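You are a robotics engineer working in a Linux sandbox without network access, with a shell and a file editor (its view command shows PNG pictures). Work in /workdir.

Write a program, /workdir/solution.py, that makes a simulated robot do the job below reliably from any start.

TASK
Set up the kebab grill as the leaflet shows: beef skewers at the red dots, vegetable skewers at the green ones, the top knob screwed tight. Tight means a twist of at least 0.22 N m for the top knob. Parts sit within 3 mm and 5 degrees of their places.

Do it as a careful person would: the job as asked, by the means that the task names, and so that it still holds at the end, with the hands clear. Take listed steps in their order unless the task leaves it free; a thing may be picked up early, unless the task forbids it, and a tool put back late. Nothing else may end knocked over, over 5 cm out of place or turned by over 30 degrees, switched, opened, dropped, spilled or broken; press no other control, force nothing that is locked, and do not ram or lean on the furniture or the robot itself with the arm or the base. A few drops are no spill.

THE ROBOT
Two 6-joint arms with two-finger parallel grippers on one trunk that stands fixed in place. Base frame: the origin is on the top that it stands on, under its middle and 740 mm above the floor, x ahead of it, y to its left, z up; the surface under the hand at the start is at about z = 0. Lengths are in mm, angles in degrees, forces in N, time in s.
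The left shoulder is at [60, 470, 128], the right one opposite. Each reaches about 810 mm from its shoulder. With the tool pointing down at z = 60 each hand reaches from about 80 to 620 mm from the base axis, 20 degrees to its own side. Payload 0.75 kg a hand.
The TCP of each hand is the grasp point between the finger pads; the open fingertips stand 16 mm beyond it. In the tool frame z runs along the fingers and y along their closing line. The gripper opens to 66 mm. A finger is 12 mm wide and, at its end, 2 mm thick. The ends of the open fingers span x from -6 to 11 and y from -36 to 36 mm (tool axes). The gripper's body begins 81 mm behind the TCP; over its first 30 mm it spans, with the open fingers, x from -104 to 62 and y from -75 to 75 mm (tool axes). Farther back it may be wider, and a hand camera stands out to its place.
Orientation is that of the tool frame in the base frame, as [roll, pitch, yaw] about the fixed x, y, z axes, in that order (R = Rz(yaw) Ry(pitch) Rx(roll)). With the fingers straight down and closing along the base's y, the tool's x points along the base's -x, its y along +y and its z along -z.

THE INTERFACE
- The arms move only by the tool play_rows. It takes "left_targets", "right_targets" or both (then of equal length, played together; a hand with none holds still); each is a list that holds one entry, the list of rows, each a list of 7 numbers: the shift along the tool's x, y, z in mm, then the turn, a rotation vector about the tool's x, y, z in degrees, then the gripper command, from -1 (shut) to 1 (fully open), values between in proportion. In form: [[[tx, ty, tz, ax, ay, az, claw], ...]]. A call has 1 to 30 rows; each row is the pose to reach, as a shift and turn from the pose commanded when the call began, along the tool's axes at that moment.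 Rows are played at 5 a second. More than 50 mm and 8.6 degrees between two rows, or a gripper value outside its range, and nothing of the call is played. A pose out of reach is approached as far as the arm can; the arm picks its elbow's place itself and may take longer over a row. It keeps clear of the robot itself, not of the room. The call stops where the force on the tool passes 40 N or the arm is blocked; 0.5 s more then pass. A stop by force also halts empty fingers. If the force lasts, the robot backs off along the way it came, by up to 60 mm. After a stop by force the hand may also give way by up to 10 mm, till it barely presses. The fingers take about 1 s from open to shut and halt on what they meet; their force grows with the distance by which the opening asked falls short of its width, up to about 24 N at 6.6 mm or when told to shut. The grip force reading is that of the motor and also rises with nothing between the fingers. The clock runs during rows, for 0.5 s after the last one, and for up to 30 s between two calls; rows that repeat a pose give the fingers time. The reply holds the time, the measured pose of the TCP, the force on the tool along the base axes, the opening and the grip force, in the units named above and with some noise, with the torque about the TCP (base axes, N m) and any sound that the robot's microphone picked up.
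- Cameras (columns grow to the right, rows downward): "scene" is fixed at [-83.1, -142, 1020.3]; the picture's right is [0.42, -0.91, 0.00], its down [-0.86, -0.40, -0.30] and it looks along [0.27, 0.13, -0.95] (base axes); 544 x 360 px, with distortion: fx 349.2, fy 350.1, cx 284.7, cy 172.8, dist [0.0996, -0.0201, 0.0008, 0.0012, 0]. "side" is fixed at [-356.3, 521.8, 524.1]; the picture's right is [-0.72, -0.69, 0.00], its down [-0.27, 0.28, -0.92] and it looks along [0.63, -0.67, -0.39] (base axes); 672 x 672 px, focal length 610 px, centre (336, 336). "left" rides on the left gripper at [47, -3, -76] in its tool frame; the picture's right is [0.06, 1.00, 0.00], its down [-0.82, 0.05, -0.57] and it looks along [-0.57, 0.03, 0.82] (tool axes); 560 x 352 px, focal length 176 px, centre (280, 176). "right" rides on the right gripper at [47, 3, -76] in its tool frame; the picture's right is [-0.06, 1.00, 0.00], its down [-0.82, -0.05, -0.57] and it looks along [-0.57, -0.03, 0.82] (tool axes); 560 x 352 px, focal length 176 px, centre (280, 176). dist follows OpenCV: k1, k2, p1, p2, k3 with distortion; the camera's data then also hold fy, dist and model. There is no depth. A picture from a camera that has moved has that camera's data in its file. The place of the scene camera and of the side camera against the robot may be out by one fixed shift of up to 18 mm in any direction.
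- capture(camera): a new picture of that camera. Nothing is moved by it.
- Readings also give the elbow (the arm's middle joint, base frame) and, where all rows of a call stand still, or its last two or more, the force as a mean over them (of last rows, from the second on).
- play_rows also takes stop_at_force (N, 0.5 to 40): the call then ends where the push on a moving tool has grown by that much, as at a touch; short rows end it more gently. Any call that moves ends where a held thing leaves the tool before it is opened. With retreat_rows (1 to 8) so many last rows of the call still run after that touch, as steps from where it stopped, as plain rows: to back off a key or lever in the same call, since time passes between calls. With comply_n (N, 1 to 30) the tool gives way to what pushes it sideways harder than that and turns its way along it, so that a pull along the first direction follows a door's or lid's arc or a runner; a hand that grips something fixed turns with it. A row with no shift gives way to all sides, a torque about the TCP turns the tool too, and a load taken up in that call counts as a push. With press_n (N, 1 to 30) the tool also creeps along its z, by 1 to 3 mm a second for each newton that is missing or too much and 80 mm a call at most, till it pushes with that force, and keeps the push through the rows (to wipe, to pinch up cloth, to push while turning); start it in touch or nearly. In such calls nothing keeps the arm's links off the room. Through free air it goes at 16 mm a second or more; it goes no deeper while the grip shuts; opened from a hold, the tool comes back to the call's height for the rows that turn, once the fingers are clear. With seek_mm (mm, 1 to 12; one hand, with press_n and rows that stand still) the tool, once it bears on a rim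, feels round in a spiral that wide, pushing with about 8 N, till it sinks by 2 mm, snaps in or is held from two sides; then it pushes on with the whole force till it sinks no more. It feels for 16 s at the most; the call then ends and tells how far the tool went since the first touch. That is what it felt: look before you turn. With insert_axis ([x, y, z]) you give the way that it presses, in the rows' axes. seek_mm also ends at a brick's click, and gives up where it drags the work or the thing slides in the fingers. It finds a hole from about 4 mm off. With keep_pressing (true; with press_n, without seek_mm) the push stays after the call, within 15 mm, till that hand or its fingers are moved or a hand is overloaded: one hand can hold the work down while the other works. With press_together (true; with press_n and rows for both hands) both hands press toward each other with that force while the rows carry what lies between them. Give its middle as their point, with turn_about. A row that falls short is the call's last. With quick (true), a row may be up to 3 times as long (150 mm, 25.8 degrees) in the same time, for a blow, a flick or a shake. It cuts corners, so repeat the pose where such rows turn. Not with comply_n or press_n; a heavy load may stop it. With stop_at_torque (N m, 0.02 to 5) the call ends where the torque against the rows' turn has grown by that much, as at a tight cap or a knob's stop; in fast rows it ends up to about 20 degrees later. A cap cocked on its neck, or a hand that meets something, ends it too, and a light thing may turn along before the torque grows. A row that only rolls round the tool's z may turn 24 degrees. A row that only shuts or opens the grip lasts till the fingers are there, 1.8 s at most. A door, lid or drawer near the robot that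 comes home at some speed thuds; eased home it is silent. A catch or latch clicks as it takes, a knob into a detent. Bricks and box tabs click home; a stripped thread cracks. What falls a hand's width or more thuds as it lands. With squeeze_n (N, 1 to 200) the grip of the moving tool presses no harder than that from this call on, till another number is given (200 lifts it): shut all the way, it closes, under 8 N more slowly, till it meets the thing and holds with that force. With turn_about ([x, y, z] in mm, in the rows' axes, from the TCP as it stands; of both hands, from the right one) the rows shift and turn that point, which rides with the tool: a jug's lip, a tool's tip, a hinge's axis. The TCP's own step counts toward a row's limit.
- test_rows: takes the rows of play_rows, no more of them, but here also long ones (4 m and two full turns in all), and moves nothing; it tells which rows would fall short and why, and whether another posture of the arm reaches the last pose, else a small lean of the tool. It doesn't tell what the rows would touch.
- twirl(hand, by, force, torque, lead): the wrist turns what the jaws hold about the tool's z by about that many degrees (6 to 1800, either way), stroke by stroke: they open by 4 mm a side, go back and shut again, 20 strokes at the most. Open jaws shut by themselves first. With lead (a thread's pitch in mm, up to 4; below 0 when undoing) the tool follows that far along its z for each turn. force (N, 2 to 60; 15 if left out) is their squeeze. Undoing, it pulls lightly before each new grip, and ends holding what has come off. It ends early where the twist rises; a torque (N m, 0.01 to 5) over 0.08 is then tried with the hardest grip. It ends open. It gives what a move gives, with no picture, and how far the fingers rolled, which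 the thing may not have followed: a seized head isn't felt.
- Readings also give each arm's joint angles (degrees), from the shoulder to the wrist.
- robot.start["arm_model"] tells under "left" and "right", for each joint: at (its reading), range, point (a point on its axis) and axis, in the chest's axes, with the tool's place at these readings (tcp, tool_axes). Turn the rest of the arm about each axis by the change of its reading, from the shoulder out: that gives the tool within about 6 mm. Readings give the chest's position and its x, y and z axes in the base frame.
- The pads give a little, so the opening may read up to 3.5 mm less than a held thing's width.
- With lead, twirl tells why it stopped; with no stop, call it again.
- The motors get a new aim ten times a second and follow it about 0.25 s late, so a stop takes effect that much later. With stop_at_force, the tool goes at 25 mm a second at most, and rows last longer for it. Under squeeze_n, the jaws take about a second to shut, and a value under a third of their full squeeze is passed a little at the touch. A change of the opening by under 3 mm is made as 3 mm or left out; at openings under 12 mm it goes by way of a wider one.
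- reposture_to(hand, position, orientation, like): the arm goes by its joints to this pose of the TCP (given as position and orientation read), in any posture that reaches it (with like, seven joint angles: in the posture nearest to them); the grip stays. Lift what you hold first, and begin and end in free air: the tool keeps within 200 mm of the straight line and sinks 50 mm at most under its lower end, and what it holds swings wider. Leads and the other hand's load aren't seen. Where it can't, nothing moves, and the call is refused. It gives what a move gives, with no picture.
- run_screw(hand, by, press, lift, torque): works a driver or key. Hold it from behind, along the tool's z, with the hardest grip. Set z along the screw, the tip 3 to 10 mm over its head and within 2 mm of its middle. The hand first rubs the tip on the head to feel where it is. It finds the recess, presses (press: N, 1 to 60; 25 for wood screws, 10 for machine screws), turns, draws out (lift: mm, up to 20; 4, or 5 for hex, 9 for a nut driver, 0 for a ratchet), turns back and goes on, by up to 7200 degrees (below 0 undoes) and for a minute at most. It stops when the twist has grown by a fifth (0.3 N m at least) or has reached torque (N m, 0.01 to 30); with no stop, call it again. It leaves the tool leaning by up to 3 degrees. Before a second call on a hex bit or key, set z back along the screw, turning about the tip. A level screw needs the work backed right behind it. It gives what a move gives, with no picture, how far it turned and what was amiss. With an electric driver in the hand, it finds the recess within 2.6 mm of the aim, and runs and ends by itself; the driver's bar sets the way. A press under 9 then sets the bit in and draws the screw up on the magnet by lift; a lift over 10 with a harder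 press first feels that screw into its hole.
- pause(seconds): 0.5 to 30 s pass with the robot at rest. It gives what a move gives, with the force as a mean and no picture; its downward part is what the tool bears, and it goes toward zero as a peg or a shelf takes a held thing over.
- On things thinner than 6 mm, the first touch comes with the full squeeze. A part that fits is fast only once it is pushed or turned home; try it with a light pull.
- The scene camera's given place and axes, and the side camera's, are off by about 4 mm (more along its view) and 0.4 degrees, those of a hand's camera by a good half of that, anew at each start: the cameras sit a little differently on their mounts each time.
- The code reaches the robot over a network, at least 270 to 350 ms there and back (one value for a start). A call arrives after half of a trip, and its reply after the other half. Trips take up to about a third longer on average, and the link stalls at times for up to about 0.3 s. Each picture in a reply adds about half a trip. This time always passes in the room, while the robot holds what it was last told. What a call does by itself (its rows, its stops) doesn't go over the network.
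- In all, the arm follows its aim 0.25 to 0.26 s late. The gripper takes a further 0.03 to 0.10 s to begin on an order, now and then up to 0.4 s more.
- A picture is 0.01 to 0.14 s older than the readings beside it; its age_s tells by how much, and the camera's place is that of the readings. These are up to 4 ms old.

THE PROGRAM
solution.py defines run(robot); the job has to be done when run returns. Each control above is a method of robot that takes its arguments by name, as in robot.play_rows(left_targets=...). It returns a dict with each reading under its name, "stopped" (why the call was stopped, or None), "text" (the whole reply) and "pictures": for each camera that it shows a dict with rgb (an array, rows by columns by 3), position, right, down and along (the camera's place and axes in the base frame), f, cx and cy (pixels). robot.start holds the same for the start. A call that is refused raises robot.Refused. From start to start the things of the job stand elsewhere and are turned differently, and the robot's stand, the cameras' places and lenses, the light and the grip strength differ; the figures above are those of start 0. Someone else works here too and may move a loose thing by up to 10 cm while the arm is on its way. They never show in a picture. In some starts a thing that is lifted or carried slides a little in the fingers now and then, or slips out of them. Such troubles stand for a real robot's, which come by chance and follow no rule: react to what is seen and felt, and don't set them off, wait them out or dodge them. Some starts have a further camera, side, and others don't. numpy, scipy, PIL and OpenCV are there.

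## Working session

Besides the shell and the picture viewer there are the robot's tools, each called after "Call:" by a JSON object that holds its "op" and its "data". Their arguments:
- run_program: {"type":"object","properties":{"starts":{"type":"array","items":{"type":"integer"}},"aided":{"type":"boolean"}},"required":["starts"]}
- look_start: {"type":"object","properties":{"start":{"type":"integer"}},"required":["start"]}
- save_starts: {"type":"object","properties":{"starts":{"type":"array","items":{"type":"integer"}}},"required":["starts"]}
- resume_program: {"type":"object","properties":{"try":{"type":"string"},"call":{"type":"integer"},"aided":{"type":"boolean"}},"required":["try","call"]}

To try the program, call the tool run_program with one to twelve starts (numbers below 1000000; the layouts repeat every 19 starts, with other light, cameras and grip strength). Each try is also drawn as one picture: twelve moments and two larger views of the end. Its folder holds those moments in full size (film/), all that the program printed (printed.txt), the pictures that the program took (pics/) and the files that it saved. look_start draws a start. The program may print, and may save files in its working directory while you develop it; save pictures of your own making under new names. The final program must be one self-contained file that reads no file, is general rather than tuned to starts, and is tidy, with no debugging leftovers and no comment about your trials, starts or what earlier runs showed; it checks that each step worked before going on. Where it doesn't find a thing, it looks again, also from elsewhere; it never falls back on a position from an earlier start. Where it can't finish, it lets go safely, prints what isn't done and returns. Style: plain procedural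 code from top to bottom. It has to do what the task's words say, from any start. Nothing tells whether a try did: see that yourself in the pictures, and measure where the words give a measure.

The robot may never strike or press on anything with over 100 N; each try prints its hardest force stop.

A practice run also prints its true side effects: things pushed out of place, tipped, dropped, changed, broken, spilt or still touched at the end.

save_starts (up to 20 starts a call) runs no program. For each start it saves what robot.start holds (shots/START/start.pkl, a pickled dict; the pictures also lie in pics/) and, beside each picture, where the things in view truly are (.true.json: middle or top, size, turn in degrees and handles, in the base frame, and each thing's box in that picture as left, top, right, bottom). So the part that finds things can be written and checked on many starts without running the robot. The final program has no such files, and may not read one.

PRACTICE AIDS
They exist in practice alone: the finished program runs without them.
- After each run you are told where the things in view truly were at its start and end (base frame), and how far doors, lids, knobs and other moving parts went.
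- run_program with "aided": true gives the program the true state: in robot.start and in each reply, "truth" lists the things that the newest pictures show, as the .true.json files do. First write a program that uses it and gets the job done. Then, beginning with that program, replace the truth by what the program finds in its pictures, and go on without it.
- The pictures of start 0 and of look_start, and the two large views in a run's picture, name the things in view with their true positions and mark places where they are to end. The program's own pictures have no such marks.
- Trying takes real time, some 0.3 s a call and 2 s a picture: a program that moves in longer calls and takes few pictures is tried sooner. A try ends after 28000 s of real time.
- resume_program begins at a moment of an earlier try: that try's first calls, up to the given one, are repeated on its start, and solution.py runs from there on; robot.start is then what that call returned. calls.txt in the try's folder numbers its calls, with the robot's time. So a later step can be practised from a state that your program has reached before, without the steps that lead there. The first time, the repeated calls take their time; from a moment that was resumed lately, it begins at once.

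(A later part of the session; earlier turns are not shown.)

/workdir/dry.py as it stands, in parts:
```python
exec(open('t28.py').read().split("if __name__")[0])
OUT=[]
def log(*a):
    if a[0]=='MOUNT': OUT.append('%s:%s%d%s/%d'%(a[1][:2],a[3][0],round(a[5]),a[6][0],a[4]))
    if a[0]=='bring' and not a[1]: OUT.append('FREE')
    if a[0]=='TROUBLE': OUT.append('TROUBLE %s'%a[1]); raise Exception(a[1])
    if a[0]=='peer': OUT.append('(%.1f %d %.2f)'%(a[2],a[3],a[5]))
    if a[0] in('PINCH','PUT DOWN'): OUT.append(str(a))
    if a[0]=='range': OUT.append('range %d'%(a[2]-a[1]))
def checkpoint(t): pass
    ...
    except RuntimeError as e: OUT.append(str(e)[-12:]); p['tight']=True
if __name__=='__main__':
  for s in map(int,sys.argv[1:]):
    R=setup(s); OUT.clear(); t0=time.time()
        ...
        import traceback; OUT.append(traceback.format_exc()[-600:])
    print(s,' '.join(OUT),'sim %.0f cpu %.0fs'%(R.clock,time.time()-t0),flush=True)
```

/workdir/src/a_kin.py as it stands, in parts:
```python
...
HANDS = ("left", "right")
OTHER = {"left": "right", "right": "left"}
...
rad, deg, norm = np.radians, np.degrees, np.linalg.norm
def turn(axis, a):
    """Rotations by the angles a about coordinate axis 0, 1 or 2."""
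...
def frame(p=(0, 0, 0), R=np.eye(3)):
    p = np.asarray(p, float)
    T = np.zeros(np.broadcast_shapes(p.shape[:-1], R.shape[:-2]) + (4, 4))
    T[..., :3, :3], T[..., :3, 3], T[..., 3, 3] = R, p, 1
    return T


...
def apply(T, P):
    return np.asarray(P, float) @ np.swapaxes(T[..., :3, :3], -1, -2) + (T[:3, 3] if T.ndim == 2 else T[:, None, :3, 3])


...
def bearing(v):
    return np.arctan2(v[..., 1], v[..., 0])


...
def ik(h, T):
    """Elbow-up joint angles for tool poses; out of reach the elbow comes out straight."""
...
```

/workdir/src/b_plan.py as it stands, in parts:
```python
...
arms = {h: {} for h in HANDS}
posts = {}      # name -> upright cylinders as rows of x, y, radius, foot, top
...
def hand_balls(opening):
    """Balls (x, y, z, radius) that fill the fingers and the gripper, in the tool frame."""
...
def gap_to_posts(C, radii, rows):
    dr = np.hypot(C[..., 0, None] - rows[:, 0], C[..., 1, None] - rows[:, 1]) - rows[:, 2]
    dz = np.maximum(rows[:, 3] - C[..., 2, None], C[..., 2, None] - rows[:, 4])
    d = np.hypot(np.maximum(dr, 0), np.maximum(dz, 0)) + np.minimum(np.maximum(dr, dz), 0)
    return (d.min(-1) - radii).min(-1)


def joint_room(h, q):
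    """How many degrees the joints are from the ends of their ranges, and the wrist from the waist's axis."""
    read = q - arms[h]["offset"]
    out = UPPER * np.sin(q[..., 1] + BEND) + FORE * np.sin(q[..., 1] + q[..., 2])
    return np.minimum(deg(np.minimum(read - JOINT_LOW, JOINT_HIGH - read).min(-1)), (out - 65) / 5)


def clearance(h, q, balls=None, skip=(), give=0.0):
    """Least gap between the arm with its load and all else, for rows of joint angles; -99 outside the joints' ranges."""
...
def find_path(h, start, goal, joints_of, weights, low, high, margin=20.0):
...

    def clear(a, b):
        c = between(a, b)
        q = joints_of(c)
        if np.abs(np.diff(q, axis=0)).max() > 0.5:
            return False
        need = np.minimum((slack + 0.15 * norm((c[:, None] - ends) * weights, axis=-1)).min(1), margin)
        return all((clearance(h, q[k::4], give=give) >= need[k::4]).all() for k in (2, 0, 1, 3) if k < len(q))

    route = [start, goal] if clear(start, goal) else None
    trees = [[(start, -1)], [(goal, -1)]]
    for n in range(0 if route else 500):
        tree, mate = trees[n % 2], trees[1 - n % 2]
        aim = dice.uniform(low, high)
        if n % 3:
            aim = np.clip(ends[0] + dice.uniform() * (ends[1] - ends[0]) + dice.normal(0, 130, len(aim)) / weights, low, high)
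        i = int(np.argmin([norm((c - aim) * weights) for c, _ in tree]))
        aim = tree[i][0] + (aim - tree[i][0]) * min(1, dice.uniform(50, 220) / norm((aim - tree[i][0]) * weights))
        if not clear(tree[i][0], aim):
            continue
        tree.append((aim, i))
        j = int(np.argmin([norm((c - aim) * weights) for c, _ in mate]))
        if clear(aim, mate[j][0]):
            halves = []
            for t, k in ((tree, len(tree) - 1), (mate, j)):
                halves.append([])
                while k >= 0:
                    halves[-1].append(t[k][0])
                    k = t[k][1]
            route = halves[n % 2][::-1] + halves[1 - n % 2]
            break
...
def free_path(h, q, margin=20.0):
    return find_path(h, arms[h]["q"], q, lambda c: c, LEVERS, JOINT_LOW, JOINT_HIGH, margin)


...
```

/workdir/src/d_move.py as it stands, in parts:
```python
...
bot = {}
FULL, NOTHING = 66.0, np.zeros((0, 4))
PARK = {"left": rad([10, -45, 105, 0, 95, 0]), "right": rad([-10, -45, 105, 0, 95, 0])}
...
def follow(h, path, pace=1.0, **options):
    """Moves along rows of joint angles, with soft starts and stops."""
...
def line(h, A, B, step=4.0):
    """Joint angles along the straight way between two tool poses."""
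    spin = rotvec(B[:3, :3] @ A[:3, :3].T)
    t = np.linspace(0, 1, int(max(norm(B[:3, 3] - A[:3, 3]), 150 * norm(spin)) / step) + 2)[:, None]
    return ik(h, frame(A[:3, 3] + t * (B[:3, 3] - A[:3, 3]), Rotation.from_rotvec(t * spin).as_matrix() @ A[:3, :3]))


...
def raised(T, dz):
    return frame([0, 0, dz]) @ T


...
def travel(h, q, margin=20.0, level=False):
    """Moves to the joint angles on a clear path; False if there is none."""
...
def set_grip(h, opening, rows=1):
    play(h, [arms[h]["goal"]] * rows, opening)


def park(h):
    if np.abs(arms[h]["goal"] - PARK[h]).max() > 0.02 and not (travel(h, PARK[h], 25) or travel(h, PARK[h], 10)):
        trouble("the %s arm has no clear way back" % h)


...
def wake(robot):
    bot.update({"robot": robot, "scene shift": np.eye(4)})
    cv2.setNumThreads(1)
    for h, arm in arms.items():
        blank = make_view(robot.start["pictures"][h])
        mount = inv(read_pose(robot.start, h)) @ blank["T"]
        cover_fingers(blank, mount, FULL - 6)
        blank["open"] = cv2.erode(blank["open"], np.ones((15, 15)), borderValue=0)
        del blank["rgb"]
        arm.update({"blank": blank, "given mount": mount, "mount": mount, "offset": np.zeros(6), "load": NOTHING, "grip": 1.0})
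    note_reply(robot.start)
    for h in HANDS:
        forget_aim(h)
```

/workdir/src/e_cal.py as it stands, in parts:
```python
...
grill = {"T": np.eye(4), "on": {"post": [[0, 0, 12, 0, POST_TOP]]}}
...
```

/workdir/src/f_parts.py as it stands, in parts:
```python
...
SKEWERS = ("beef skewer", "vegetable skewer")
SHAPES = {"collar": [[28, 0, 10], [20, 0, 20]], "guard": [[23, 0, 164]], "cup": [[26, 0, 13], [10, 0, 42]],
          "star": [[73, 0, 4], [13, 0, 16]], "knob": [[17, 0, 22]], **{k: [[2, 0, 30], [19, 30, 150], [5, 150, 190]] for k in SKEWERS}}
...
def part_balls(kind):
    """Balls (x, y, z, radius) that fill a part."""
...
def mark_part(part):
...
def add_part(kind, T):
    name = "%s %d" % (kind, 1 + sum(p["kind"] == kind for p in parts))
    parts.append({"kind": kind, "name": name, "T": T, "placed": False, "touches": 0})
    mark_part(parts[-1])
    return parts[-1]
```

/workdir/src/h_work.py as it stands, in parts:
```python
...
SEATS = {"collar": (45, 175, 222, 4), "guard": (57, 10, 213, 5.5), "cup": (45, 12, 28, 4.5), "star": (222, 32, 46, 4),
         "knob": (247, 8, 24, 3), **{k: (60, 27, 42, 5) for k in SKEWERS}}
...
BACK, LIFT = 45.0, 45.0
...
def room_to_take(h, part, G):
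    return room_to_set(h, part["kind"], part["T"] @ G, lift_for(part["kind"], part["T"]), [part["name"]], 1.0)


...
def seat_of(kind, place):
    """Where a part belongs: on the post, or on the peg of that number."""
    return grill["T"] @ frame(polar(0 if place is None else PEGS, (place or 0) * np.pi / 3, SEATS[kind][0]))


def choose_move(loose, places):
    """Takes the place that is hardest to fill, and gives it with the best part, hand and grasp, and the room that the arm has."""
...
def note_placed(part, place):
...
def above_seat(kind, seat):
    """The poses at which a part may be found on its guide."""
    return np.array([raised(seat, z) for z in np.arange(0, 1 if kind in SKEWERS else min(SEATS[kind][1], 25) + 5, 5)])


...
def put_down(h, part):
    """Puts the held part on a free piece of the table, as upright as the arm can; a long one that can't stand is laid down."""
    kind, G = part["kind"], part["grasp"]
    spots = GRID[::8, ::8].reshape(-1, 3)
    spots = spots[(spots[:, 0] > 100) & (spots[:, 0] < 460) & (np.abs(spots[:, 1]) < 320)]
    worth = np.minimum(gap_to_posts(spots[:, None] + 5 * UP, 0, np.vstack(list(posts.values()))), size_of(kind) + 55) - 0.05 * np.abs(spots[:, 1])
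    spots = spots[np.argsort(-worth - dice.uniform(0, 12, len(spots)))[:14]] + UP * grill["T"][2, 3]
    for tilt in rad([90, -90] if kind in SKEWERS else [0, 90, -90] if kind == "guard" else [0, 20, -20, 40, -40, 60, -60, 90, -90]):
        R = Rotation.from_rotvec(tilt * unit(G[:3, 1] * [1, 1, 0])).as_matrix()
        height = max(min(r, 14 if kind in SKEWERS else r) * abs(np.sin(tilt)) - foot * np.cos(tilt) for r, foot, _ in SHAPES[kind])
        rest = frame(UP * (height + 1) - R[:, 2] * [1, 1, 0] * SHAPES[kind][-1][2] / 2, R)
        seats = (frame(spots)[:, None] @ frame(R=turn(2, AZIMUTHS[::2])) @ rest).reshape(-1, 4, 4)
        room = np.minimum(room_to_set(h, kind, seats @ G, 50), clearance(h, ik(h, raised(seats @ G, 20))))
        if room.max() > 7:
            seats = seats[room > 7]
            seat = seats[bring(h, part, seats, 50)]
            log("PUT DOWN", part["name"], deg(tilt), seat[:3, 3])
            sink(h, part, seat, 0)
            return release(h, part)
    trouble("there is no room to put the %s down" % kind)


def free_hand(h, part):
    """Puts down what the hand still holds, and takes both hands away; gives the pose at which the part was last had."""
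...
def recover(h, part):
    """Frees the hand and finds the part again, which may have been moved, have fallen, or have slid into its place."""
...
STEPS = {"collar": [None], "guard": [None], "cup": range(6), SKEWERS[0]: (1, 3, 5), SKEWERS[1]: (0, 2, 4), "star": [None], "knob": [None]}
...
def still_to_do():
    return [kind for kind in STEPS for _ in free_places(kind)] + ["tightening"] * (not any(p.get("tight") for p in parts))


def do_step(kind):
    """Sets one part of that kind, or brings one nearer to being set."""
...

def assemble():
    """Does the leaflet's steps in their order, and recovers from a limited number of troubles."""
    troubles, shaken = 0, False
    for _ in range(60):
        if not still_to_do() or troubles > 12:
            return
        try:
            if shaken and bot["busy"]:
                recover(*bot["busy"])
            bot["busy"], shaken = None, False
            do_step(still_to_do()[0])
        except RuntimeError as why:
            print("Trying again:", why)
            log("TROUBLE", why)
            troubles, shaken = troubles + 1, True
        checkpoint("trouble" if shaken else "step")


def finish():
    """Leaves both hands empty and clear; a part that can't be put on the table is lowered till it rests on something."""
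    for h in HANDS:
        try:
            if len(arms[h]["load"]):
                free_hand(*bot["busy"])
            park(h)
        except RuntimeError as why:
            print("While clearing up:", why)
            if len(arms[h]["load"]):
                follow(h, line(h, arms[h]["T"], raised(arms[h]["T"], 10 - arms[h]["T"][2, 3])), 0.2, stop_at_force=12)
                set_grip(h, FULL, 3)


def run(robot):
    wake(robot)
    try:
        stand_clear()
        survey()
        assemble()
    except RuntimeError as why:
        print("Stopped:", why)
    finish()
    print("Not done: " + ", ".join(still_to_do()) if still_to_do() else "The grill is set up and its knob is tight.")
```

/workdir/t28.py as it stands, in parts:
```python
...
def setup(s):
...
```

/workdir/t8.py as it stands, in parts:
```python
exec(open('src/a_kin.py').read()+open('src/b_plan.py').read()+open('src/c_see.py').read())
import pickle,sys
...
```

```bash
cd /workdir && cp -r src bak/src_011a && python - <<'EOF'
import re
p='src/h_work.py'; s=open(p).read()
old=s[s.index("def assemble():"):s.index("def run(robot):")]
new='''def assemble():
    """Does the leaflet's steps in their order, and recovers from a limited number of troubles."""
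    troubles = 0
    for _ in range(60):
        if not still_to_do() or troubles > 12:
            return
        try:
            if bot["busy"]:
                recover(*bot["busy"])
            bot["busy"] = None
            do_step(still_to_do()[0])
            bot["busy"] = None
        except RuntimeError as why:
            print("Trying again:", why)
            log("TROUBLE", why)
            troubles += 1
        checkpoint("trouble" if bot["busy"] else "step")


def finish():
    """Leaves both hands empty and clear; a part that can't be put on the table is lowered till it rests on something."""
    for _ in range(2):
        try:
            if bot["busy"]:
                free_hand(*bot["busy"])
            for h in HANDS:
                park(h)
            return
        except RuntimeError as why:
            print("While clearing up:", why)
        for h in [h for h in HANDS if len(arms[h]["load"])]:
            follow(h, line(h, arms[h]["T"], raised(arms[h]["T"], 10 - arms[h]["T"][2, 3])), 0.2, stop_at_force=12)
            set_grip(h, FULL, 3)
            arms[h]["load"] = NOTHING


'''
s=s.replace(old,new)
s=s.replace('''np.arange(0, 1 if kind in SKEWERS else min(SEATS[kind][1], 25) + 5, 5)])''','''np.arange(-5 * (kind == "knob"), 1 if kind in SKEWERS else min(SEATS[kind][1], 25) + 5, 5)])''')
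open(p,'w').write(s)
p='src/d_move.py'; s=open(p).read()
s=s.replace('''bot.update({"robot": robot, "scene shift": np.eye(4)})''','''bot.update({"robot": robot, "scene shift": np.eye(4), "busy": None})''')
open(p,'w').write(s)
EOF
(OMP_NUM_THREADS=1 python dry.py 0 4 5 6 7 8 9 10 > d1.txt 2>&1 &) ; OMP_NUM_THREADS=1 timeout 570 python dry.py 11 12 13 14 15 16 17 18 > d2.txt 2>&1; cat d1.txt d2.txt
```

```text
While clearing up: the right arm has no clear way back
While clearing up: the right arm has no clear way back
0 co:r53u/5 gu:l50o/20 cu:l25o/16 cu:r33o/14 cu:r25o/16 cu:r25o/16 cu:r25o/16 cu:r33o/20 be:l35u/19 (1.0 153 0.98) be:l25u/20 (1.0 164 0.95) be:l25u/22 (1.0 191 0.18) ve:r45u/20 (1.0 214 0.69) ve:l25u/19 (1.0 193 0.93) ve:l25u/21 (0.6 205 0.14) (1.0 152 1.00) st:l20u/14 kn:r20o/12 range 120 't get tight sim 1260 cpu 64s
While clearing up: the left arm has no clear way back
While clearing up: the left arm has no clear way back
4 co:r46o/7 gu:l50o/22 cu:l33o/16 cu:l33o/15 cu:r25o/16 cu:r25o/16 cu:r25o/16 cu:r33o/17 be:l25u/18 (1.0 210 0.81) be:l25u/18 (1.0 182 1.00) be:l25u/20 (1.0 272 0.32) ve:l25u/16 (1.0 217 0.88) ve:l25u/19 (1.0 185 0.99) ve:l25u/19 (NONE) (1.0 241 1.00) st:l20u/14 kn:r28o/12 range 230 't get tight sim 1206 cpu 64s
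5 co:r46o/7 gu:r50o/22 cu:l33o/19 cu:r42o/14 cu:r25o/16 cu:r25o/16 cu:r33o/25 cu:r25o/16 be:l35u/16 (1.0 173 0.98) be:l25u/31 (1.0 214 0.90) be:l25u/18 (1.0 165 1.01) ve:l35u/12 (1.0 183 0.95) ve:l25u/25 (1.0 161 0.94) ve:l25u/19 (1.0 197 0.96) (1.0 187 1.00) st:l20o/12 kn:r20o/12 range 169 't get tight sim 1208 cpu 62s
6 co:r46o/7 gu:r50o/21 cu:l42u/16 cu:r25o/15 cu:r25o/16 cu:r25o/16 cu:r33o/22 cu:r25o/16 be:l25u/20 (1.0 242 0.80) be:l25u/22 (1.0 155 1.01) be:l25u/23 (1.0 154 0.89) ve:l25u/12 (1.0 210 1.00) ve:l25u/19 (1.0 188 0.86) ve:l25u/22 (1.0 237 0.94) (1.0 219 1.00) st:l20u/14 kn:r20o/12 range 180 't get tight sim 1299 cpu 54s
7 co:r46o/7 gu:l50o/18 cu:l25o/16 cu:l25o/16 cu:r25o/16 cu:r25o/16 cu:r25o/16 cu:r25o/16 be:l25u/22 (1.0 149 0.98) be:l25u/23 (1.0 198 0.38) be:l25u/22 (1.0 169 0.63) ve:l25u/15 (1.0 174 1.01) ve:l25u/26 (1.0 207 0.38) ve:l25u/19 (1.0 179 0.99) (1.0 165 1.00) st:l20u/14 kn:r28o/12 range 169 't get tight sim 1204 cpu 43s
While clearing up: the left arm has no clear way back
While clearing up: the left arm has no clear way back
8 co:r46o/7 gu:l50o/20 cu:l33o/9 cu:l33o/20 cu:r42o/14 cu:r25o/16 cu:r25o/16 cu:r25o/16 be:l25u/18 (1.0 193 0.89) be:l25u/18 (1.0 205 0.80) be:l25u/22 (1.0 173 0.85) ve:l25u/15 (1.0 178 0.98) ve:l25u/23 (1.0 169 1.01) ve:l25u/19 (1.0 274 0.30) (1.0 144 1.00) st:l20u/14 kn:r28o/11 range 249 't get tight sim 1190 cpu 59s
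9 co:r46o/7 gu:r50o/20 cu:l42o/10 cu:l25o/16 cu:r25o/16 cu:r25o/16 cu:r25o/16 cu:r25o/16 be:l25u/20 (1.0 196 0.98) be:l25u/18 (1.0 173 0.83) be:l25u/19 (1.0 154 1.02) ve:l25u/12 FREE (1.0 172 0.85) ve:l25u/24 (1.0 239 0.82) ve:l25u/19 (1.0 197 0.96) (1.0 150 1.00) st:l20o/14 kn:r20o/12 range 159 't get tight sim 1269 cpu 73s
11 co:r46o/2 gu:r50o/20 cu:l25o/16 cu:l25o/16 cu:r25o/16 cu:r25o/16 cu:r25o/16 cu:r33o/19 be:l25u/18 (1.0 239 0.56) be:l25u/19 (1.0 145 0.94) be:l25u/24 (1.0 227 0.32) ve:l25u/12 FREE (1.0 189 0.99) ve:l25u/19 (1.0 191 0.94) ve:l25u/25 (0.6 262 0.41) (1.0 208 1.00) st:l20u/14 kn:r20o/12 range 150 't get tight sim 1211 cpu 67s
While clearing up: the right arm has no clear way back
While clearing up: the right arm has no clear way back
12 co:r46o/7 gu:l50o/20 cu:l33o/22 cu:l33o/19 cu:r25o/16 cu:r25o/16 cu:r25o/16 cu:r33o/20 be:l35u/15 (1.0 152 0.98) be:l25u/23 (1.0 180 1.00) be:l25u/24 (1.0 251 0.32) ve:l25u/13 (1.0 226 0.88) ve:l25u/15 (1.0 161 0.75) ve:l25u/28 (1.0 208 0.26) (1.0 211 1.00) st:l20u/14 kn:r20o/12 range 119 't get tight sim 1237 cpu 65s
13 co:r46o/2 gu:l50o/20 cu:l33o/15 cu:l25o/16 cu:r25o/16 cu:r25o/16 cu:r25o/16 cu:r33o/21 be:l25u/20 (1.0 172 0.99) be:l25u/20 (1.0 184 1.00) be:l25u/18 (1.0 173 0.72) ve:r45u/20 (1.0 248 0.57) ve:l25u/24 (1.0 172 0.87) ve:l25u/19 (1.0 208 0.95) (1.0 218 1.00) st:l20u/14 kn:r28o/12 range 150 't get tight sim 1221 cpu 55s
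Trying again: there is no way to the guard
14 co:r46o/7 gu:r50o/22 TROUBLE there is no way to the guard le "<string>", line 1478, in approach
  File "<string>", line 448, in trouble
RuntimeError: there is no way to the guard

During handling of the above exception, another exception occurred:

Traceback (most recent call last):
  File "/workdir/dry.py", line 32, in <module>
    try: assemble(); finish()
         ~~~~~~~~^^
  File "<string>", line 2002, in assemble
  File "/workdir/dry.py", line 6, in log
    if a[0]=='TROUBLE': OUT.append('TROUBLE %s'%a[1]); raise Exception(a[1])
                                                       ^^^^^^^^^^^^^^^^^^^^^
Exception: there is no way to the guard
 sim 70 cpu 9s
While clearing up: the left arm has no clear way back
While clearing up: the left arm has no clear way back
15 co:r46o/7 gu:l50o/22 cu:l33o/10 cu:r50o/8 cu:r25o/16 cu:r33o/25 cu:r25o/16 cu:r25o/16 be:l25u/18 (1.0 195 0.86) be:l25u/22 (1.0 182 1.01) be:l25u/21 (1.0 180 0.90) ve:l25u/15 (1.0 160 0.96) ve:l25u/22 (1.0 192 1.01) ve:l25u/23 (1.0 244 0.32) (1.0 178 1.00) st:l20u/14 kn:r28o/12 range 249 't get tight sim 1233 cpu 70s
16 co:r46o/7 gu:r50o/21 cu:r50o/8 cu:l33o/14 cu:r25o/16 cu:r25o/16 cu:r25o/16 cu:r42o/17 be:l25u/22 (1.0 166 1.01) be:l25u/18 (1.0 194 0.29) be:l25u/21 (1.0 185 0.95) ve:l25u/16 (1.0 175 0.91) ve:l25u/16 (1.0 193 0.77) ve:l25u/19 (0.8 210 0.95) (1.0 203 1.00) st:l20u/14 kn:r20o/12 range 150 't get tight sim 1242 cpu 64s
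While clearing up: the right arm has no clear way back
17 co:r46o/6 gu:r50o/18 cu:l33o/19 cu:r33o/15 cu:r25o/16 cu:r25o/16 cu:r33o/25 cu:r25o/16 be:l35u/15 (1.0 146 1.01) be:l25u/18 (1.0 158 0.79) be:l25u/20 (1.0 171 0.67) ve:r45u/20 (1.0 163 0.88) ve:l25u/15 (1.0 160 0.75) ve:l25u/28 (0.8 213 0.41) (1.0 183 1.00) st:l20u/14 kn:r20o/12 range 150 't get tight sim 1218 cpu 68s
While clearing up: the left arm has no clear way back
While clearing up: the left arm has no clear way back
18 co:r46o/7 gu:r50o/22 cu:l42o/18 cu:l42u/18 cu:r25o/15 cu:r25o/16 cu:r33o/20 cu:r25o/16 be:l25u/18 (1.0 194 0.81) be:l25u/22 (1.0 162 0.94) be:l25u/20 (1.0 176 0.95) ve:l25u/12 (1.0 221 1.01) ve:l25u/23 (1.0 204 1.01) ve:l25u/19 (1.0 186 0.92) (1.0 207 1.00) st:l20u/14 kn:r20o/12 range 189 't get tight sim 1246 cpu 66s
```

```bash
cd /workdir && cat > t71.py <<'EOF'
exec(open('dry.py').read().split("if __name__=='__main__':\n  for s in map")[0].replace("exec(open('t28.py').read().split(\"if __name__\")[0])","exec(open('t28.py').read().split('if __name'+'__')[0])"))
def why(h,q,balls=None,skip=()):
    out={}
    names=[n for n in list(posts)+list(slabs)+[OTHER[h]] if n not in skip]
    base=clearance(h,q,balls,tuple(skip))[0]
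    for n in names:
        c=clearance(h,q,balls,tuple(skip)+(n,))[0]
        if c>base+0.01: out[n]=c
    return base,out,joint_room(h,q)
R=setup(14)
do_step('collar')
part=[p for p in parts if p['kind']=='guard'][0]
place,part,h,G,room=choose_move([part],[None]); print(h,room,part['T'][:3,3])
park(OTHER[h]); set_grip(h,66)
for z in (80,55,30,0):
    q=ik(h,raised(part['T']@G@frame([0,0,-BACK]),z)); print(z,deg(q),why(h,q))
print(deg(arms[h]['q']),why(h,arms[h]['q']))
for s in (11,13,0):
    R=setup(s)
    part=[p for p in parts if p['kind']=='collar'][0]
    place,part,h,G,room=choose_move([part],[None]); print(h,room,part['T'][:3,3], room_to_take(h,part,G))
    balls = hand_balls(66); balls[:, 3] -= np.clip(balls[:, 2] + 20, 0, 30) * 0.3
    for T in (part['T']@G@frame([0,0,-BACK]),part['T']@G,raised(part['T']@G,45)):
        print(why(h,ik(h,T),balls,(part['name'],OTHER[h])),deg(ik(h,T)))
EOF
OMP_NUM_THREADS=1 python t71.py; cat d1.txt | tail -1
```

```text
right 19.33360134564978 [ 419. -174.    0.]
80 [15.42 16.03 75.25 49.86 92.68 86.07] (np.float64(88.74600392003214), {'guard 1': np.float64(103.17529296875)}, np.float64(28.318399078534167))
55 [15.42 16.35 79.57 49.78 89.69 82.53] (np.float64(64.7975328506962), {'guard 1': np.float64(91.43852233886719)}, np.float64(31.309258986485144))
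30 [15.42 17.06 83.34 49.89 86.8  79.1 ] (np.float64(42.055990034534084), {'guard 1': np.float64(79.70173645019531)}, np.float64(34.20212926778887))
0 [15.42 18.37 87.25 50.23 83.45 75.09] (np.float64(21.697051817370998), {'guard 1': np.float64(65.61758422851562)}, np.float64(37.552241173023305))
[ 76.99  14.26 111.47 -61.79  27.17 -95.97] (np.float64(21.640939774051787), {'base': np.float64(27.555122190906154)}, np.float64(13.16612741214353))
right 2.3071727752685547 [ 481. -182.    0.] 2.3071727752685547
(np.float64(16.50320816040039), {'cup 4': np.float64(26.794307216521233)}, np.float64(22.03506939126649)) [ 50.54  19.05 114.11 -70.75  36.04 -73.2 ]
(np.float64(2.3071727752685547), {'cup 4': np.float64(3.5105659115699037)}, np.float64(18.770066437736702)) [ 46.91  26.14 109.76 -76.05  32.77 -69.87]
(np.float64(24.871719360351562), {'cup 4': np.float64(35.96369343419229)}, np.float64(21.110044375106412)) [ 46.91  20.4  108.34 -65.97  35.11 -82.  ]
right 2.279510498046875 [474. -73.   0.] 2.279510498046875
(np.float64(8.26040409457299), {'base': np.float64(22.34293257190335)}, np.float64(11.865977039979501)) [ 54.18  24.61 104.44 -67.86  25.87 -89.08]
(np.float64(2.279510498046875), {'base': np.float64(2.56376567963631)}, np.float64(9.703142168760545)) [ 51.8   32.27  98.07 -70.57  23.7  -87.76]
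(np.float64(27.230591927805257), {'base': np.float64(32.163690382434474)}, np.float64(12.545723441317465)) [  51.8    27.18   96.66  -58.02   26.55 -101.6 ]
right 5.474204217233966 [ 470. -193.    0.] 7.935590744018555
(np.float64(8.834388732910156), {'cup 5': np.float64(37.63400440831338)}, np.float64(9.647765823816703)) [  43.53   13.05  131.25 -127.37   23.65  144.5 ]
(np.float64(7.935590744018555), {'cup 5': np.float64(10.552327448321927)}, np.float64(9.682042813528788)) [  41.06   21.69  124.29 -134.39   23.68  149.96]
(np.float64(30.284385681152344), {'cup 5': np.float64(36.20551472325479)}, np.float64(4.861974255217794)) [  41.06   14.5   123.36 -117.39   18.86  131.76]
10 co:r46o/7 gu:l50o/22 cu:l33o/14 cu:l33o/19 cu:r33o/15 cu:r25o/16 cu:r25o/16 cu:r33o/23 be:l25u/18 (1.0 174 0.95) be:l25u/22 (1.0 188 0.98) be:l25u/18 (1.0 172 1.01) ve:l25u/18 (1.0 165 0.96) ve:l25u/18 (1.0 164 1.00) ve:l25u/19 (0.6 268 0.01) (1.0 202 1.00) st:l20u/14 kn:r36o/12 range 250 't get tight sim 1213 cpu 47s
```

```bash
cd /workdir && cat > t72.py <<'EOF'
exec(open('t71.py').read().split("R=setup(14)")[0])
for seed in range(12):
    dice=np.random.default_rng(seed)
    R=setup(14)
    do_step('collar')
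    part=[p for p in parts if p['kind']=='guard'][0]
    place,part,h,G,room=choose_move([part],[None])
    park(OTHER[h]); set_grip(h,66)
    q=ik(h,raised(part['T']@G@frame([0,0,-BACK]),80))
    res=[]
    for m in (20,20,20,10):
        t0=time.time(); P=free_path(h,q,m); res.append((P is not None,round(time.time()-t0,1)))
    print(seed,h,deg(arms[h]['q']),why(h,arms[h]['q']),deg(q),res,flush=True)
EOF
OMP_NUM_THREADS=1 python t72.py
```

```text
0 right [ 76.99  14.26 111.47 -61.79  27.17 -95.97] (np.float64(21.640939774051787), {'base': np.float64(27.555122190906154)}, np.float64(13.16612741214353)) [15.42 16.03 75.25 49.86 92.68 86.07] [(True, 0.4), (True, 1.1), (True, 0.4), (True, 0.4)]
1 right [ 81.87  19.19 103.68 -58.74  42.38 -86.51] (np.float64(21.65294462634671), {'base': np.float64(27.546346479846584)}, np.float64(28.378462756298457)) [15.42 16.03 75.25 49.86 92.68 86.07] [(True, 0.5), (True, 0.4), (True, 0.4), (True, 0.6)]
2 right [ 85.92  33.6   79.15 -49.12  71.62 -75.8 ] (np.float64(17.3753662109375), {'mast': np.float64(21.607395233646514)}, np.float64(32.40023046411652)) [15.42 16.03 75.25 49.86 92.68 86.07] [(True, 0.8), (True, 0.3), (True, 2.3), (True, 0.3)]
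3 right [ 78.24  15.19 110.03 -61.51  30.58 -93.36] (np.float64(21.643238129154327), {'base': np.float64(27.55289631505166)}, np.float64(16.578570513601925)) [15.42 16.03 75.25 49.86 92.68 86.07] [(True, 0.5), (True, 0.4), (True, 0.5), (True, 0.4)]
4 right [ 84.19  23.88  95.96 -55.16  53.27 -81.81] (np.float64(21.66522604419339), {'base': np.float64(26.84558868408203)}, np.float64(39.27077626140852)) [15.42 16.03 75.25 49.86 92.68 86.07] [(True, 0.4), (True, 0.8), (True, 0.7), (True, 0.4)]
5 right [ 85.84  32.26  81.52 -49.82  69.31 -76.45] (np.float64(17.320327758789062), {'mast': np.float64(21.599956573978545)}, np.float64(33.73576827299191)) [15.42 16.03 75.25 49.86 92.68 86.07] [(False, 1.8), (True, 1.5), (False, 1.7), (True, 0.3)]
6 right [ 81.    18.01 105.58 -59.65  39.22 -88.1 ] (np.float64(21.650020660892608), {'base': np.float64(27.547826582385646)}, np.float64(25.22170621837869)) [15.42 16.03 75.25 49.86 92.68 86.07] [(True, 0.3), (True, 0.5), (True, 0.2), (True, 0.4)]
7 right [ 77.54  14.64 110.87 -61.72  28.63 -94.8 ] (np.float64(21.641912521854522), {'base': np.float64(27.554160887195216)}, np.float64(14.62943369904139)) [15.42 16.03 75.25 49.86 92.68 86.07] [(True, 0.4), (True, 0.7), (True, 0.3), (True, 0.3)]
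8 right [ 85.52  29.32  86.67 -51.52  64.01 -78.06] (np.float64(17.24321746826172), {'mast': np.float64(21.680555405155303)}, np.float64(36.68407369557059)) [15.42 16.03 75.25 49.86 92.68 86.07] [(True, 0.7), (True, 0.5), (True, 0.4), (True, 0.2)]
9 right [ 85.31  28.1   88.78 -52.28  61.73 -78.8 ] (np.float64(17.742050170898438), {'mast': np.float64(21.677059235111358)}, np.float64(37.89993930694469)) [15.42 16.03 75.25 49.86 92.68 86.07] [(False, 1.6), (True, 1.2), (True, 0.7), (True, 0.3)]
10 right [ 83.93  23.18  97.13 -55.68  51.76 -82.4 ] (np.float64(21.663311066166045), {'base': np.float64(27.543674284412013)}, np.float64(37.757891102903294)) [15.42 16.03 75.25 49.86 92.68 86.07] [(True, 0.8), (False, 1.8), (True, 0.8), (True, 0.5)]
11 right [ 76.27  13.79 112.19 -61.77  25.29 -97.6 ] (np.float64(21.639722885624053), {'base': np.float64(27.556365782214748)}, np.float64(11.28747689786922)) [15.42 16.03 75.25 49.86 92.68 86.07] [(True, 0.3), (True, 0.4), (True, 0.3), (True, 0.4)]
```

```bash
cd /workdir && python - <<'EOF'
p='src/b_plan.py'; s=open(p).read()
s=s.replace('''    for n in range(0 if route else 500):
        tree, mate = trees[n % 2], trees[1 - n % 2]
        aim = dice.uniform(low, high)
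        if n % 3:
            aim = np.clip(ends[0] + dice.uniform() * (ends[1] - ends[0]) + dice.normal(0, 130, len(aim)) / weights, low, high)
''','''    for n in range(0 if route else 1000):
        tree, mate = trees[n % 2], trees[1 - n % 2]
        aim = dice.uniform(low, high)
        if n % 3:
            near = ends[0] + dice.uniform() * (ends[1] - ends[0]) if n % 3 == 1 else tree[dice.integers(len(tree))][0]
            aim = np.clip(near + dice.normal(0, 130 if n % 3 == 1 else 60, len(aim)) / weights, low, high)
''')
open(p,'w').write(s)
EOF
OMP_NUM_THREADS=1 python t72.py | sed 's/.*\] \[/[/'
```

```text
[(True, 0.4), (True, 0.9), (True, 0.5), (True, 0.2)]
[(True, 0.2), (True, 0.9), (True, 0.3), (True, 0.4)]
[(True, 0.6), (True, 2.0), (True, 0.8), (True, 0.2)]
[(True, 0.2), (True, 0.5), (True, 0.2), (True, 0.2)]
[(True, 0.7), (True, 1.1), (True, 0.4), (True, 0.3)]
[(False, 3.8), (False, 3.7), (False, 3.6), (True, 0.3)]
[(True, 0.3), (True, 0.4), (True, 0.2), (True, 0.2)]
[(True, 0.4), (True, 0.4), (True, 1.0), (True, 0.2)]
[(True, 0.4), (False, 3.8), (True, 1.8), (True, 0.2)]
[(False, 4.0), (True, 0.3), (True, 0.3), (True, 0.3)]
[(True, 1.3), (True, 0.6), (True, 0.4), (True, 0.2)]
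[(True, 0.4), (True, 0.4), (True, 0.5), (True, 0.2)]
```

```bash
cd /workdir && python - <<'EOF'
p='src/b_plan.py'; s=open(p).read()
s=s.replace('''    for n in range(0 if route else 1000):
        tree, mate = trees[n % 2], trees[1 - n % 2]
        aim = dice.uniform(low, high)
        if n % 3:
            near = ends[0] + dice.uniform() * (ends[1] - ends[0]) if n % 3 == 1 else tree[dice.integers(len(tree))][0]
            aim = np.clip(near + dice.normal(0, 130 if n % 3 == 1 else 60, len(aim)) / weights, low, high)
''','''    for n in range(0 if route else 800):
        tree, mate, ease = trees[n % 2], trees[1 - n % 2], np.clip(1.15 - n / 1000, 0.65, 1)
        aim = dice.uniform(low, high)
        if n % 3:
            aim = np.clip(ends[0] + dice.uniform() * (ends[1] - ends[0]) + dice.normal(0, 130, len(aim)) / weights, low, high)
''')
s=s.replace("def clear(a, b):","def clear(a, b, ease=1.0):").replace(".min(1), margin)\n",".min(1), ease * margin)\n")
s=s.replace("if not clear(tree[i][0], aim):","if not clear(tree[i][0], aim, ease):").replace("if clear(aim, mate[j][0]):","if clear(aim, mate[j][0], ease):")
open(p,'w').write(s)
p='src/d_move.py'; s=open(p).read()
s=s.replace("and not (travel(h, PARK[h], 25) or travel(h, PARK[h], 10)):","and not (travel(h, PARK[h], 25) or travel(h, PARK[h], 12)):")
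open(p,'w').write(s)
EOF
grep -n "ease" src/b_plan.py; OMP_NUM_THREADS=1 python t72.py | sed 's/.*\] \[/[/'
```

```text
101:    def clear(a, b, ease=1.0):
106:        need = np.minimum((slack + 0.15 * norm((c[:, None] - ends) * weights, axis=-1)).min(1), ease * margin)
112:        tree, mate, ease = trees[n % 2], trees[1 - n % 2], np.clip(1.15 - n / 1000, 0.65, 1)
118:        if not clear(tree[i][0], aim, ease):
122:        if clear(aim, mate[j][0], ease):
[(True, 0.3), (True, 0.8), (True, 0.2), (True, 0.3)]
[(True, 0.3), (True, 0.2), (True, 0.3), (True, 0.3)]
[(True, 0.7), (True, 0.3), (True, 1.1), (True, 0.3)]
[(True, 0.3), (True, 0.3), (True, 0.3), (True, 0.3)]
[(True, 0.3), (True, 0.7), (True, 0.6), (True, 0.3)]
[(True, 1.1), (True, 1.5), (True, 0.8), (True, 0.3)]
[(True, 0.2), (True, 0.4), (True, 0.2), (True, 0.3)]
[(True, 0.3), (True, 0.6), (True, 0.2), (True, 0.3)]
[(True, 0.5), (True, 0.4), (True, 0.4), (True, 0.2)]
[(True, 0.7), (True, 1.3), (True, 1.2), (True, 0.2)]
[(True, 0.8), (True, 1.4), (True, 0.3), (True, 0.3)]
[(True, 0.2), (True, 0.3), (True, 0.2), (True, 0.3)]
```

```bash
cd /workdir && cat > t73.py <<'EOF'
exec(open('t71.py').read().split("R=setup(14)")[0])
def log(*a):
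    if a[0]=='MOUNT': OUT.append('%s%d%s/%d'%(a[3][0],round(a[5]),a[6][0],a[4]))
    if a[0]=='bring' and not a[1]: OUT.append('FREE')
    if a[0]=='PINCH': OUT.append('PINCH %s%d r%d/%d'%(a[2][0],a[3],a[4],a[5]))
    if a[0]=='PUT DOWN': OUT.append('DOWN %d'%a[2])
def find_again(part,last,guesses):
    T=part['T']; tilt=deg(np.arccos(np.clip(T[2,2],-1,1))); k=part['kind']
    t,z=min(RESTS[k],key=lambda r:abs(r[0]-tilt)-(25 if r[0]==0 and k!='guard' else 0))
    part['T']=frame([*T[:2,3],z],turn(2,bearing(T[:3,2]) if t else 0)@turn(1,rad(t))); OUT.append('rest%d'%t)
    if k=='guard' and t: pass
    mark_part(part)
watch=lambda h,p:None
kind=sys.argv[1].replace('_',' '); rng=np.random.default_rng(int(sys.argv[2]))
for trial in range(int(sys.argv[3])):
    s=int(rng.integers(19)); R=setup(s); OUT.clear(); t0=time.time()
    if not any(p['kind']=='star' for p in parts): add_part('star',frame([560,170,0]))
    for k in STEPS:
        if k==kind: break
        for p,pl in zip([p for p in parts if p['kind']==k],STEPS[k]): p['T']=seat_of(k,pl); note_placed(p,pl)
    mine=[p for p in parts if p['kind']==kind]
    for p,pl in list(zip(mine,STEPS[kind]))[1:]: p['T']=seat_of(kind,pl); note_placed(p,pl)
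    part=mine[0]; part['grasp']=np.eye(4); posts.pop(part['name'])
    rests=[r for r in RESTS[kind] if r[0]] or RESTS[kind]; t,z=rests[rng.integers(len(rests))]
    while True:
        T=frame([rng.uniform(120,480),rng.uniform(-300,330),z],turn(2,rng.uniform(0,7))@turn(1,rad(t)))
        b=part_balls(kind); C=apply(T,b[:,:3])
        if gap_to_posts(C,b[:,3],np.vstack(list(posts.values())))>2 and C[:,0].max()<470 and (norm((T[:3,3]-grill['T'][:3,3])[:2])<260): break
    part['T']=T; mark_part(part)
    try:
        if kind=='guard': 
            ends = part["T"], part["T"] @ frame([0, 0, SHAPES[kind][0][2]], turn(0, np.pi))
            part["T"] = max(ends, key=lambda T: choose_move([dict(part, T=T)], [None])[-1])
        for n in range(4):
            if part['placed']: break
            do_step(kind)
    except RuntimeError as e: OUT.append('TROUBLE %s'%e)
    except Exception as e:
        import traceback; OUT.append(traceback.format_exc()[-700:])
    print(s,t,T[:2,3].round(),'yaw %d'%deg(bearing(T[:3,2])),' '.join(OUT),'OK' if part['placed'] else 'FAILED','cpu %.0fs'%(time.time()-t0),flush=True)
EOF
(OMP_NUM_THREADS=1 timeout 280 python t73.py guard 0 14 > d1.txt 2>&1 &) ; OMP_NUM_THREADS=1 timeout 280 python t73.py cup 0 16 > d2.txt 2>&1; sleep 5; cat d1.txt; echo; cat d2.txt
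```

```text
16 90 [420. 196.] yaw 96 l60o/12 OK cpu 3s
12 90 [472. 189.] yaw 123 l70o/12 OK cpu 4s
18 90 [179. 124.] yaw 127 l70u/6 OK cpu 2s
5 90 [191. 209.] yaw -163 l70o/18 OK cpu 2s
9 90 [236. 202.] yaw 90 l70o/-4 PINCH l90 r0/3 DOWN 0 rest0 l50o/18 OK cpu 4s
18 90 [ 373. -115.] yaw -52 r60o/7 OK cpu 2s
11 90 [325. 220.] yaw -146 l50o/7 OK cpu 2s
10 90 [ 381. -124.] yaw 76 l50o/18 OK cpu 2s
18 90 [151. 139.] yaw 131 l70o/16 OK cpu 2s
16 90 [183. 125.] yaw 145 l60o/10 OK cpu 2s
12 90 [ 147. -145.] yaw -129 r60o/13 OK cpu 2s

16 180 [132. 160.] yaw 70 l25o/-99 PINCH r90 r1/-55 TROUBLE there is no room to take the cup FAILED cpu 1s
1 22 [ 315. -111.] yaw 169 l25o/16 OK cpu 3s
7 118 [165. 122.] yaw -100 r50o/-12 PINCH l80 r1/9 DOWN -40 rest0 l25o/16 OK cpu 3s
4 180 [ 309. -105.] yaw -165 r25o/-99 PINCH r90 r1/-55 TROUBLE there is no room to take the cup FAILED cpu 0s
13 22 [ 403. -149.] yaw -8 r33o/4 OK cpu 1s
1 118 [ 329. -112.] yaw -90 r50o/-12 PINCH r70 r1/13 DOWN -20 rest0 l25o/12 OK cpu 2s
16 118 [464.  15.] yaw 170 l50o/-31 PINCH l90 r1/-6 TROUBLE there is no room to take the cup FAILED cpu 1s
17 180 [126. 178.] yaw -154 l25o/-99 PINCH l90 r1/-55 TROUBLE there is no room to take the cup FAILED cpu 0s
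17 22 [ 440. -158.] yaw 49 r25o/10 OK cpu 1s
14 75 [ 322. -118.] yaw 165 l15o/0 PINCH r40 r0/13 DOWN 0 rest0 l25o/16 OK cpu 3s
9 22 [172. -44.] yaw 4 l33o/7 OK cpu 2s
17 118 [416. -38.] yaw -27 r50o/-66 PINCH r90 r1/0 TROUBLE there is no room to take the cup FAILED cpu 0s
2 118 [166. 245.] yaw 23 l42o/-27 PINCH l80 r0/-26 TROUBLE there is no room to take the cup FAILED cpu 0s
9 75 [186. 254.] yaw -34 r50u/0 PINCH r60 r0/15 DOWN 0 rest0 l33o/22 OK cpu 4s
5 180 [ 430. -144.] yaw 56 r25o/-99 PINCH r90 r1/-55 TROUBLE there is no room to take the cup FAILED cpu 0s
1 180 [448.  54.] yaw -128 l25o/-99 PINCH r90 r1/-55 TROUBLE there is no room to take the cup FAILED cpu 1s
```

```bash
cd /workdir && (OMP_NUM_THREADS=1 timeout 200 python t73.py collar 0 10 > d1.txt 2>&1; OMP_NUM_THREADS=1 timeout 100 python t73.py knob 0 8 >> d1.txt 2>&1 ) & cd /workdir; OMP_NUM_THREADS=1 timeout 200 python t73.py vegetable_skewer 0 14 > d2.txt 2>&1; wait; cat d1.txt; echo; cat d2.txt
```

```text
16 90 [132. 160.] yaw 70 l46o/-28 PINCH l90 r1/12 DOWN -40 rest30 l46o/7 OK cpu 5s
1 30 [141. -88.] yaw 60 r46o/5 OK cpu 2s
16 90 [ 407. -155.] yaw 20 r57u/-65 PINCH r70 r1/15 DOWN -40 rest30 r46o/7 OK cpu 4s
10 90 [464.  15.] yaw 170 l53o/5 OK cpu 4s
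17 90 [126. 178.] yaw -154 l53u/5 OK cpu 2s
17 30 [ 440. -158.] yaw 49 r46o/7 OK cpu 1s
14 180 [ 322. -118.] yaw 165 r53u/-99 PINCH r140 r1/14 DOWN -90 rest90 r46o/7 OK cpu 3s
9 30 [172. -44.] yaw 4 r46o/7 OK cpu 1s
17 180 [124. -70.] yaw 31 r53u/-99 PINCH r130 r1/14 DOWN -90 rest90 r57o/-14 PINCH r70 r1/13 DOWN -40 rest30 r46o/7 OK cpu 4s
4 90 [166. 245.] yaw 23 l57u/-23 PINCH l130 r0/12 DOWN 90 rest90 r46o/7 OK cpu 3s
16 90 [132. 160.] yaw 70 l36o/-17 PINCH l80 r0/12 DOWN 40 rest0 r20o/12 OK cpu 2s
1 90 [ 315. -111.] yaw 169 r36o/15 OK cpu 1s
7 180 [165. 122.] yaw -100 l20o/-99 PINCH l130 r1/10 DOWN -90 rest90 r36o/15 OK cpu 2s
4 90 [ 309. -105.] yaw -165 r36o/15 OK cpu 1s
13 90 [456. -75.] yaw -130 r36o/9 OK cpu 1s
4 180 [334. -87.] yaw 157 r20o/-99 PINCH r130 r1/10 DOWN -90 rest90 r20o/-99 PINCH r80 r1/17 DOWN -40 rest0 l20o/12 OK cpu 4s
6 90 [420. 196.] yaw 96 l36o/-6 PINCH l50 r1/11 DOWN -20 rest0 l20o/12 OK cpu 2s
15 90 [141. -88.] yaw 60 l36o/-32 PINCH r80 r1/12 DOWN -40 rest0 l20o/12 OK cpu 3s

16 75 [132. 160.] yaw 70 l55o/13 OK cpu 1s
1 105 [ 315. -111.] yaw 169 r55o/-9 PINCH l90 r1/11 TROUBLE there is no room to put the vegetable skewer down FAILED cpu 2s
7 90 [165. 122.] yaw -100 r45u/6 OK cpu 4s
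4 75 [ 309. -105.] yaw -165 r45u/10 OK cpu 3s
13 105 [236.  74.] yaw 135 l55o/-2 PINCH l100 r1/11 DOWN -90 rest90 l55u/3 OK cpu 6s
14 75 [ 440. -157.] yaw -110 r25u/15 OK cpu 2s
0 90 [286. 177.] yaw -160 l55u/4 OK cpu 1s
7 75 [440. 218.] yaw -167 l25u/19 OK cpu 1s
6 90 [130. 153.] yaw 6 l45u/9 OK cpu 1s
1 105 [305. 285.] yaw 26 l55u/-60 PINCH l110 r0/-6 TROUBLE there is no room to take the vegetable skewer FAILED cpu 0s
9 105 [468.  54.] yaw 103 l55o/-7 PINCH l100 r1/5 TROUBLE there is no room to put the vegetable skewer down FAILED cpu 1s
5 90 [334. 234.] yaw 58 l55o/-39 PINCH l70 r1/-20 TROUBLE there is no room to take the vegetable skewer FAILED cpu 1s
15 75 [270. 223.] yaw 3 l55u/13 OK cpu 2s
1 75 [389. 242.] yaw 99 l55o/-53 PINCH l100 r1/11 DOWN -90 rest90 l55o/-5 PINCH l90 r1/14 TROUBLE there is no room to put the vegetable skewer down FAILED cpu 4s
```

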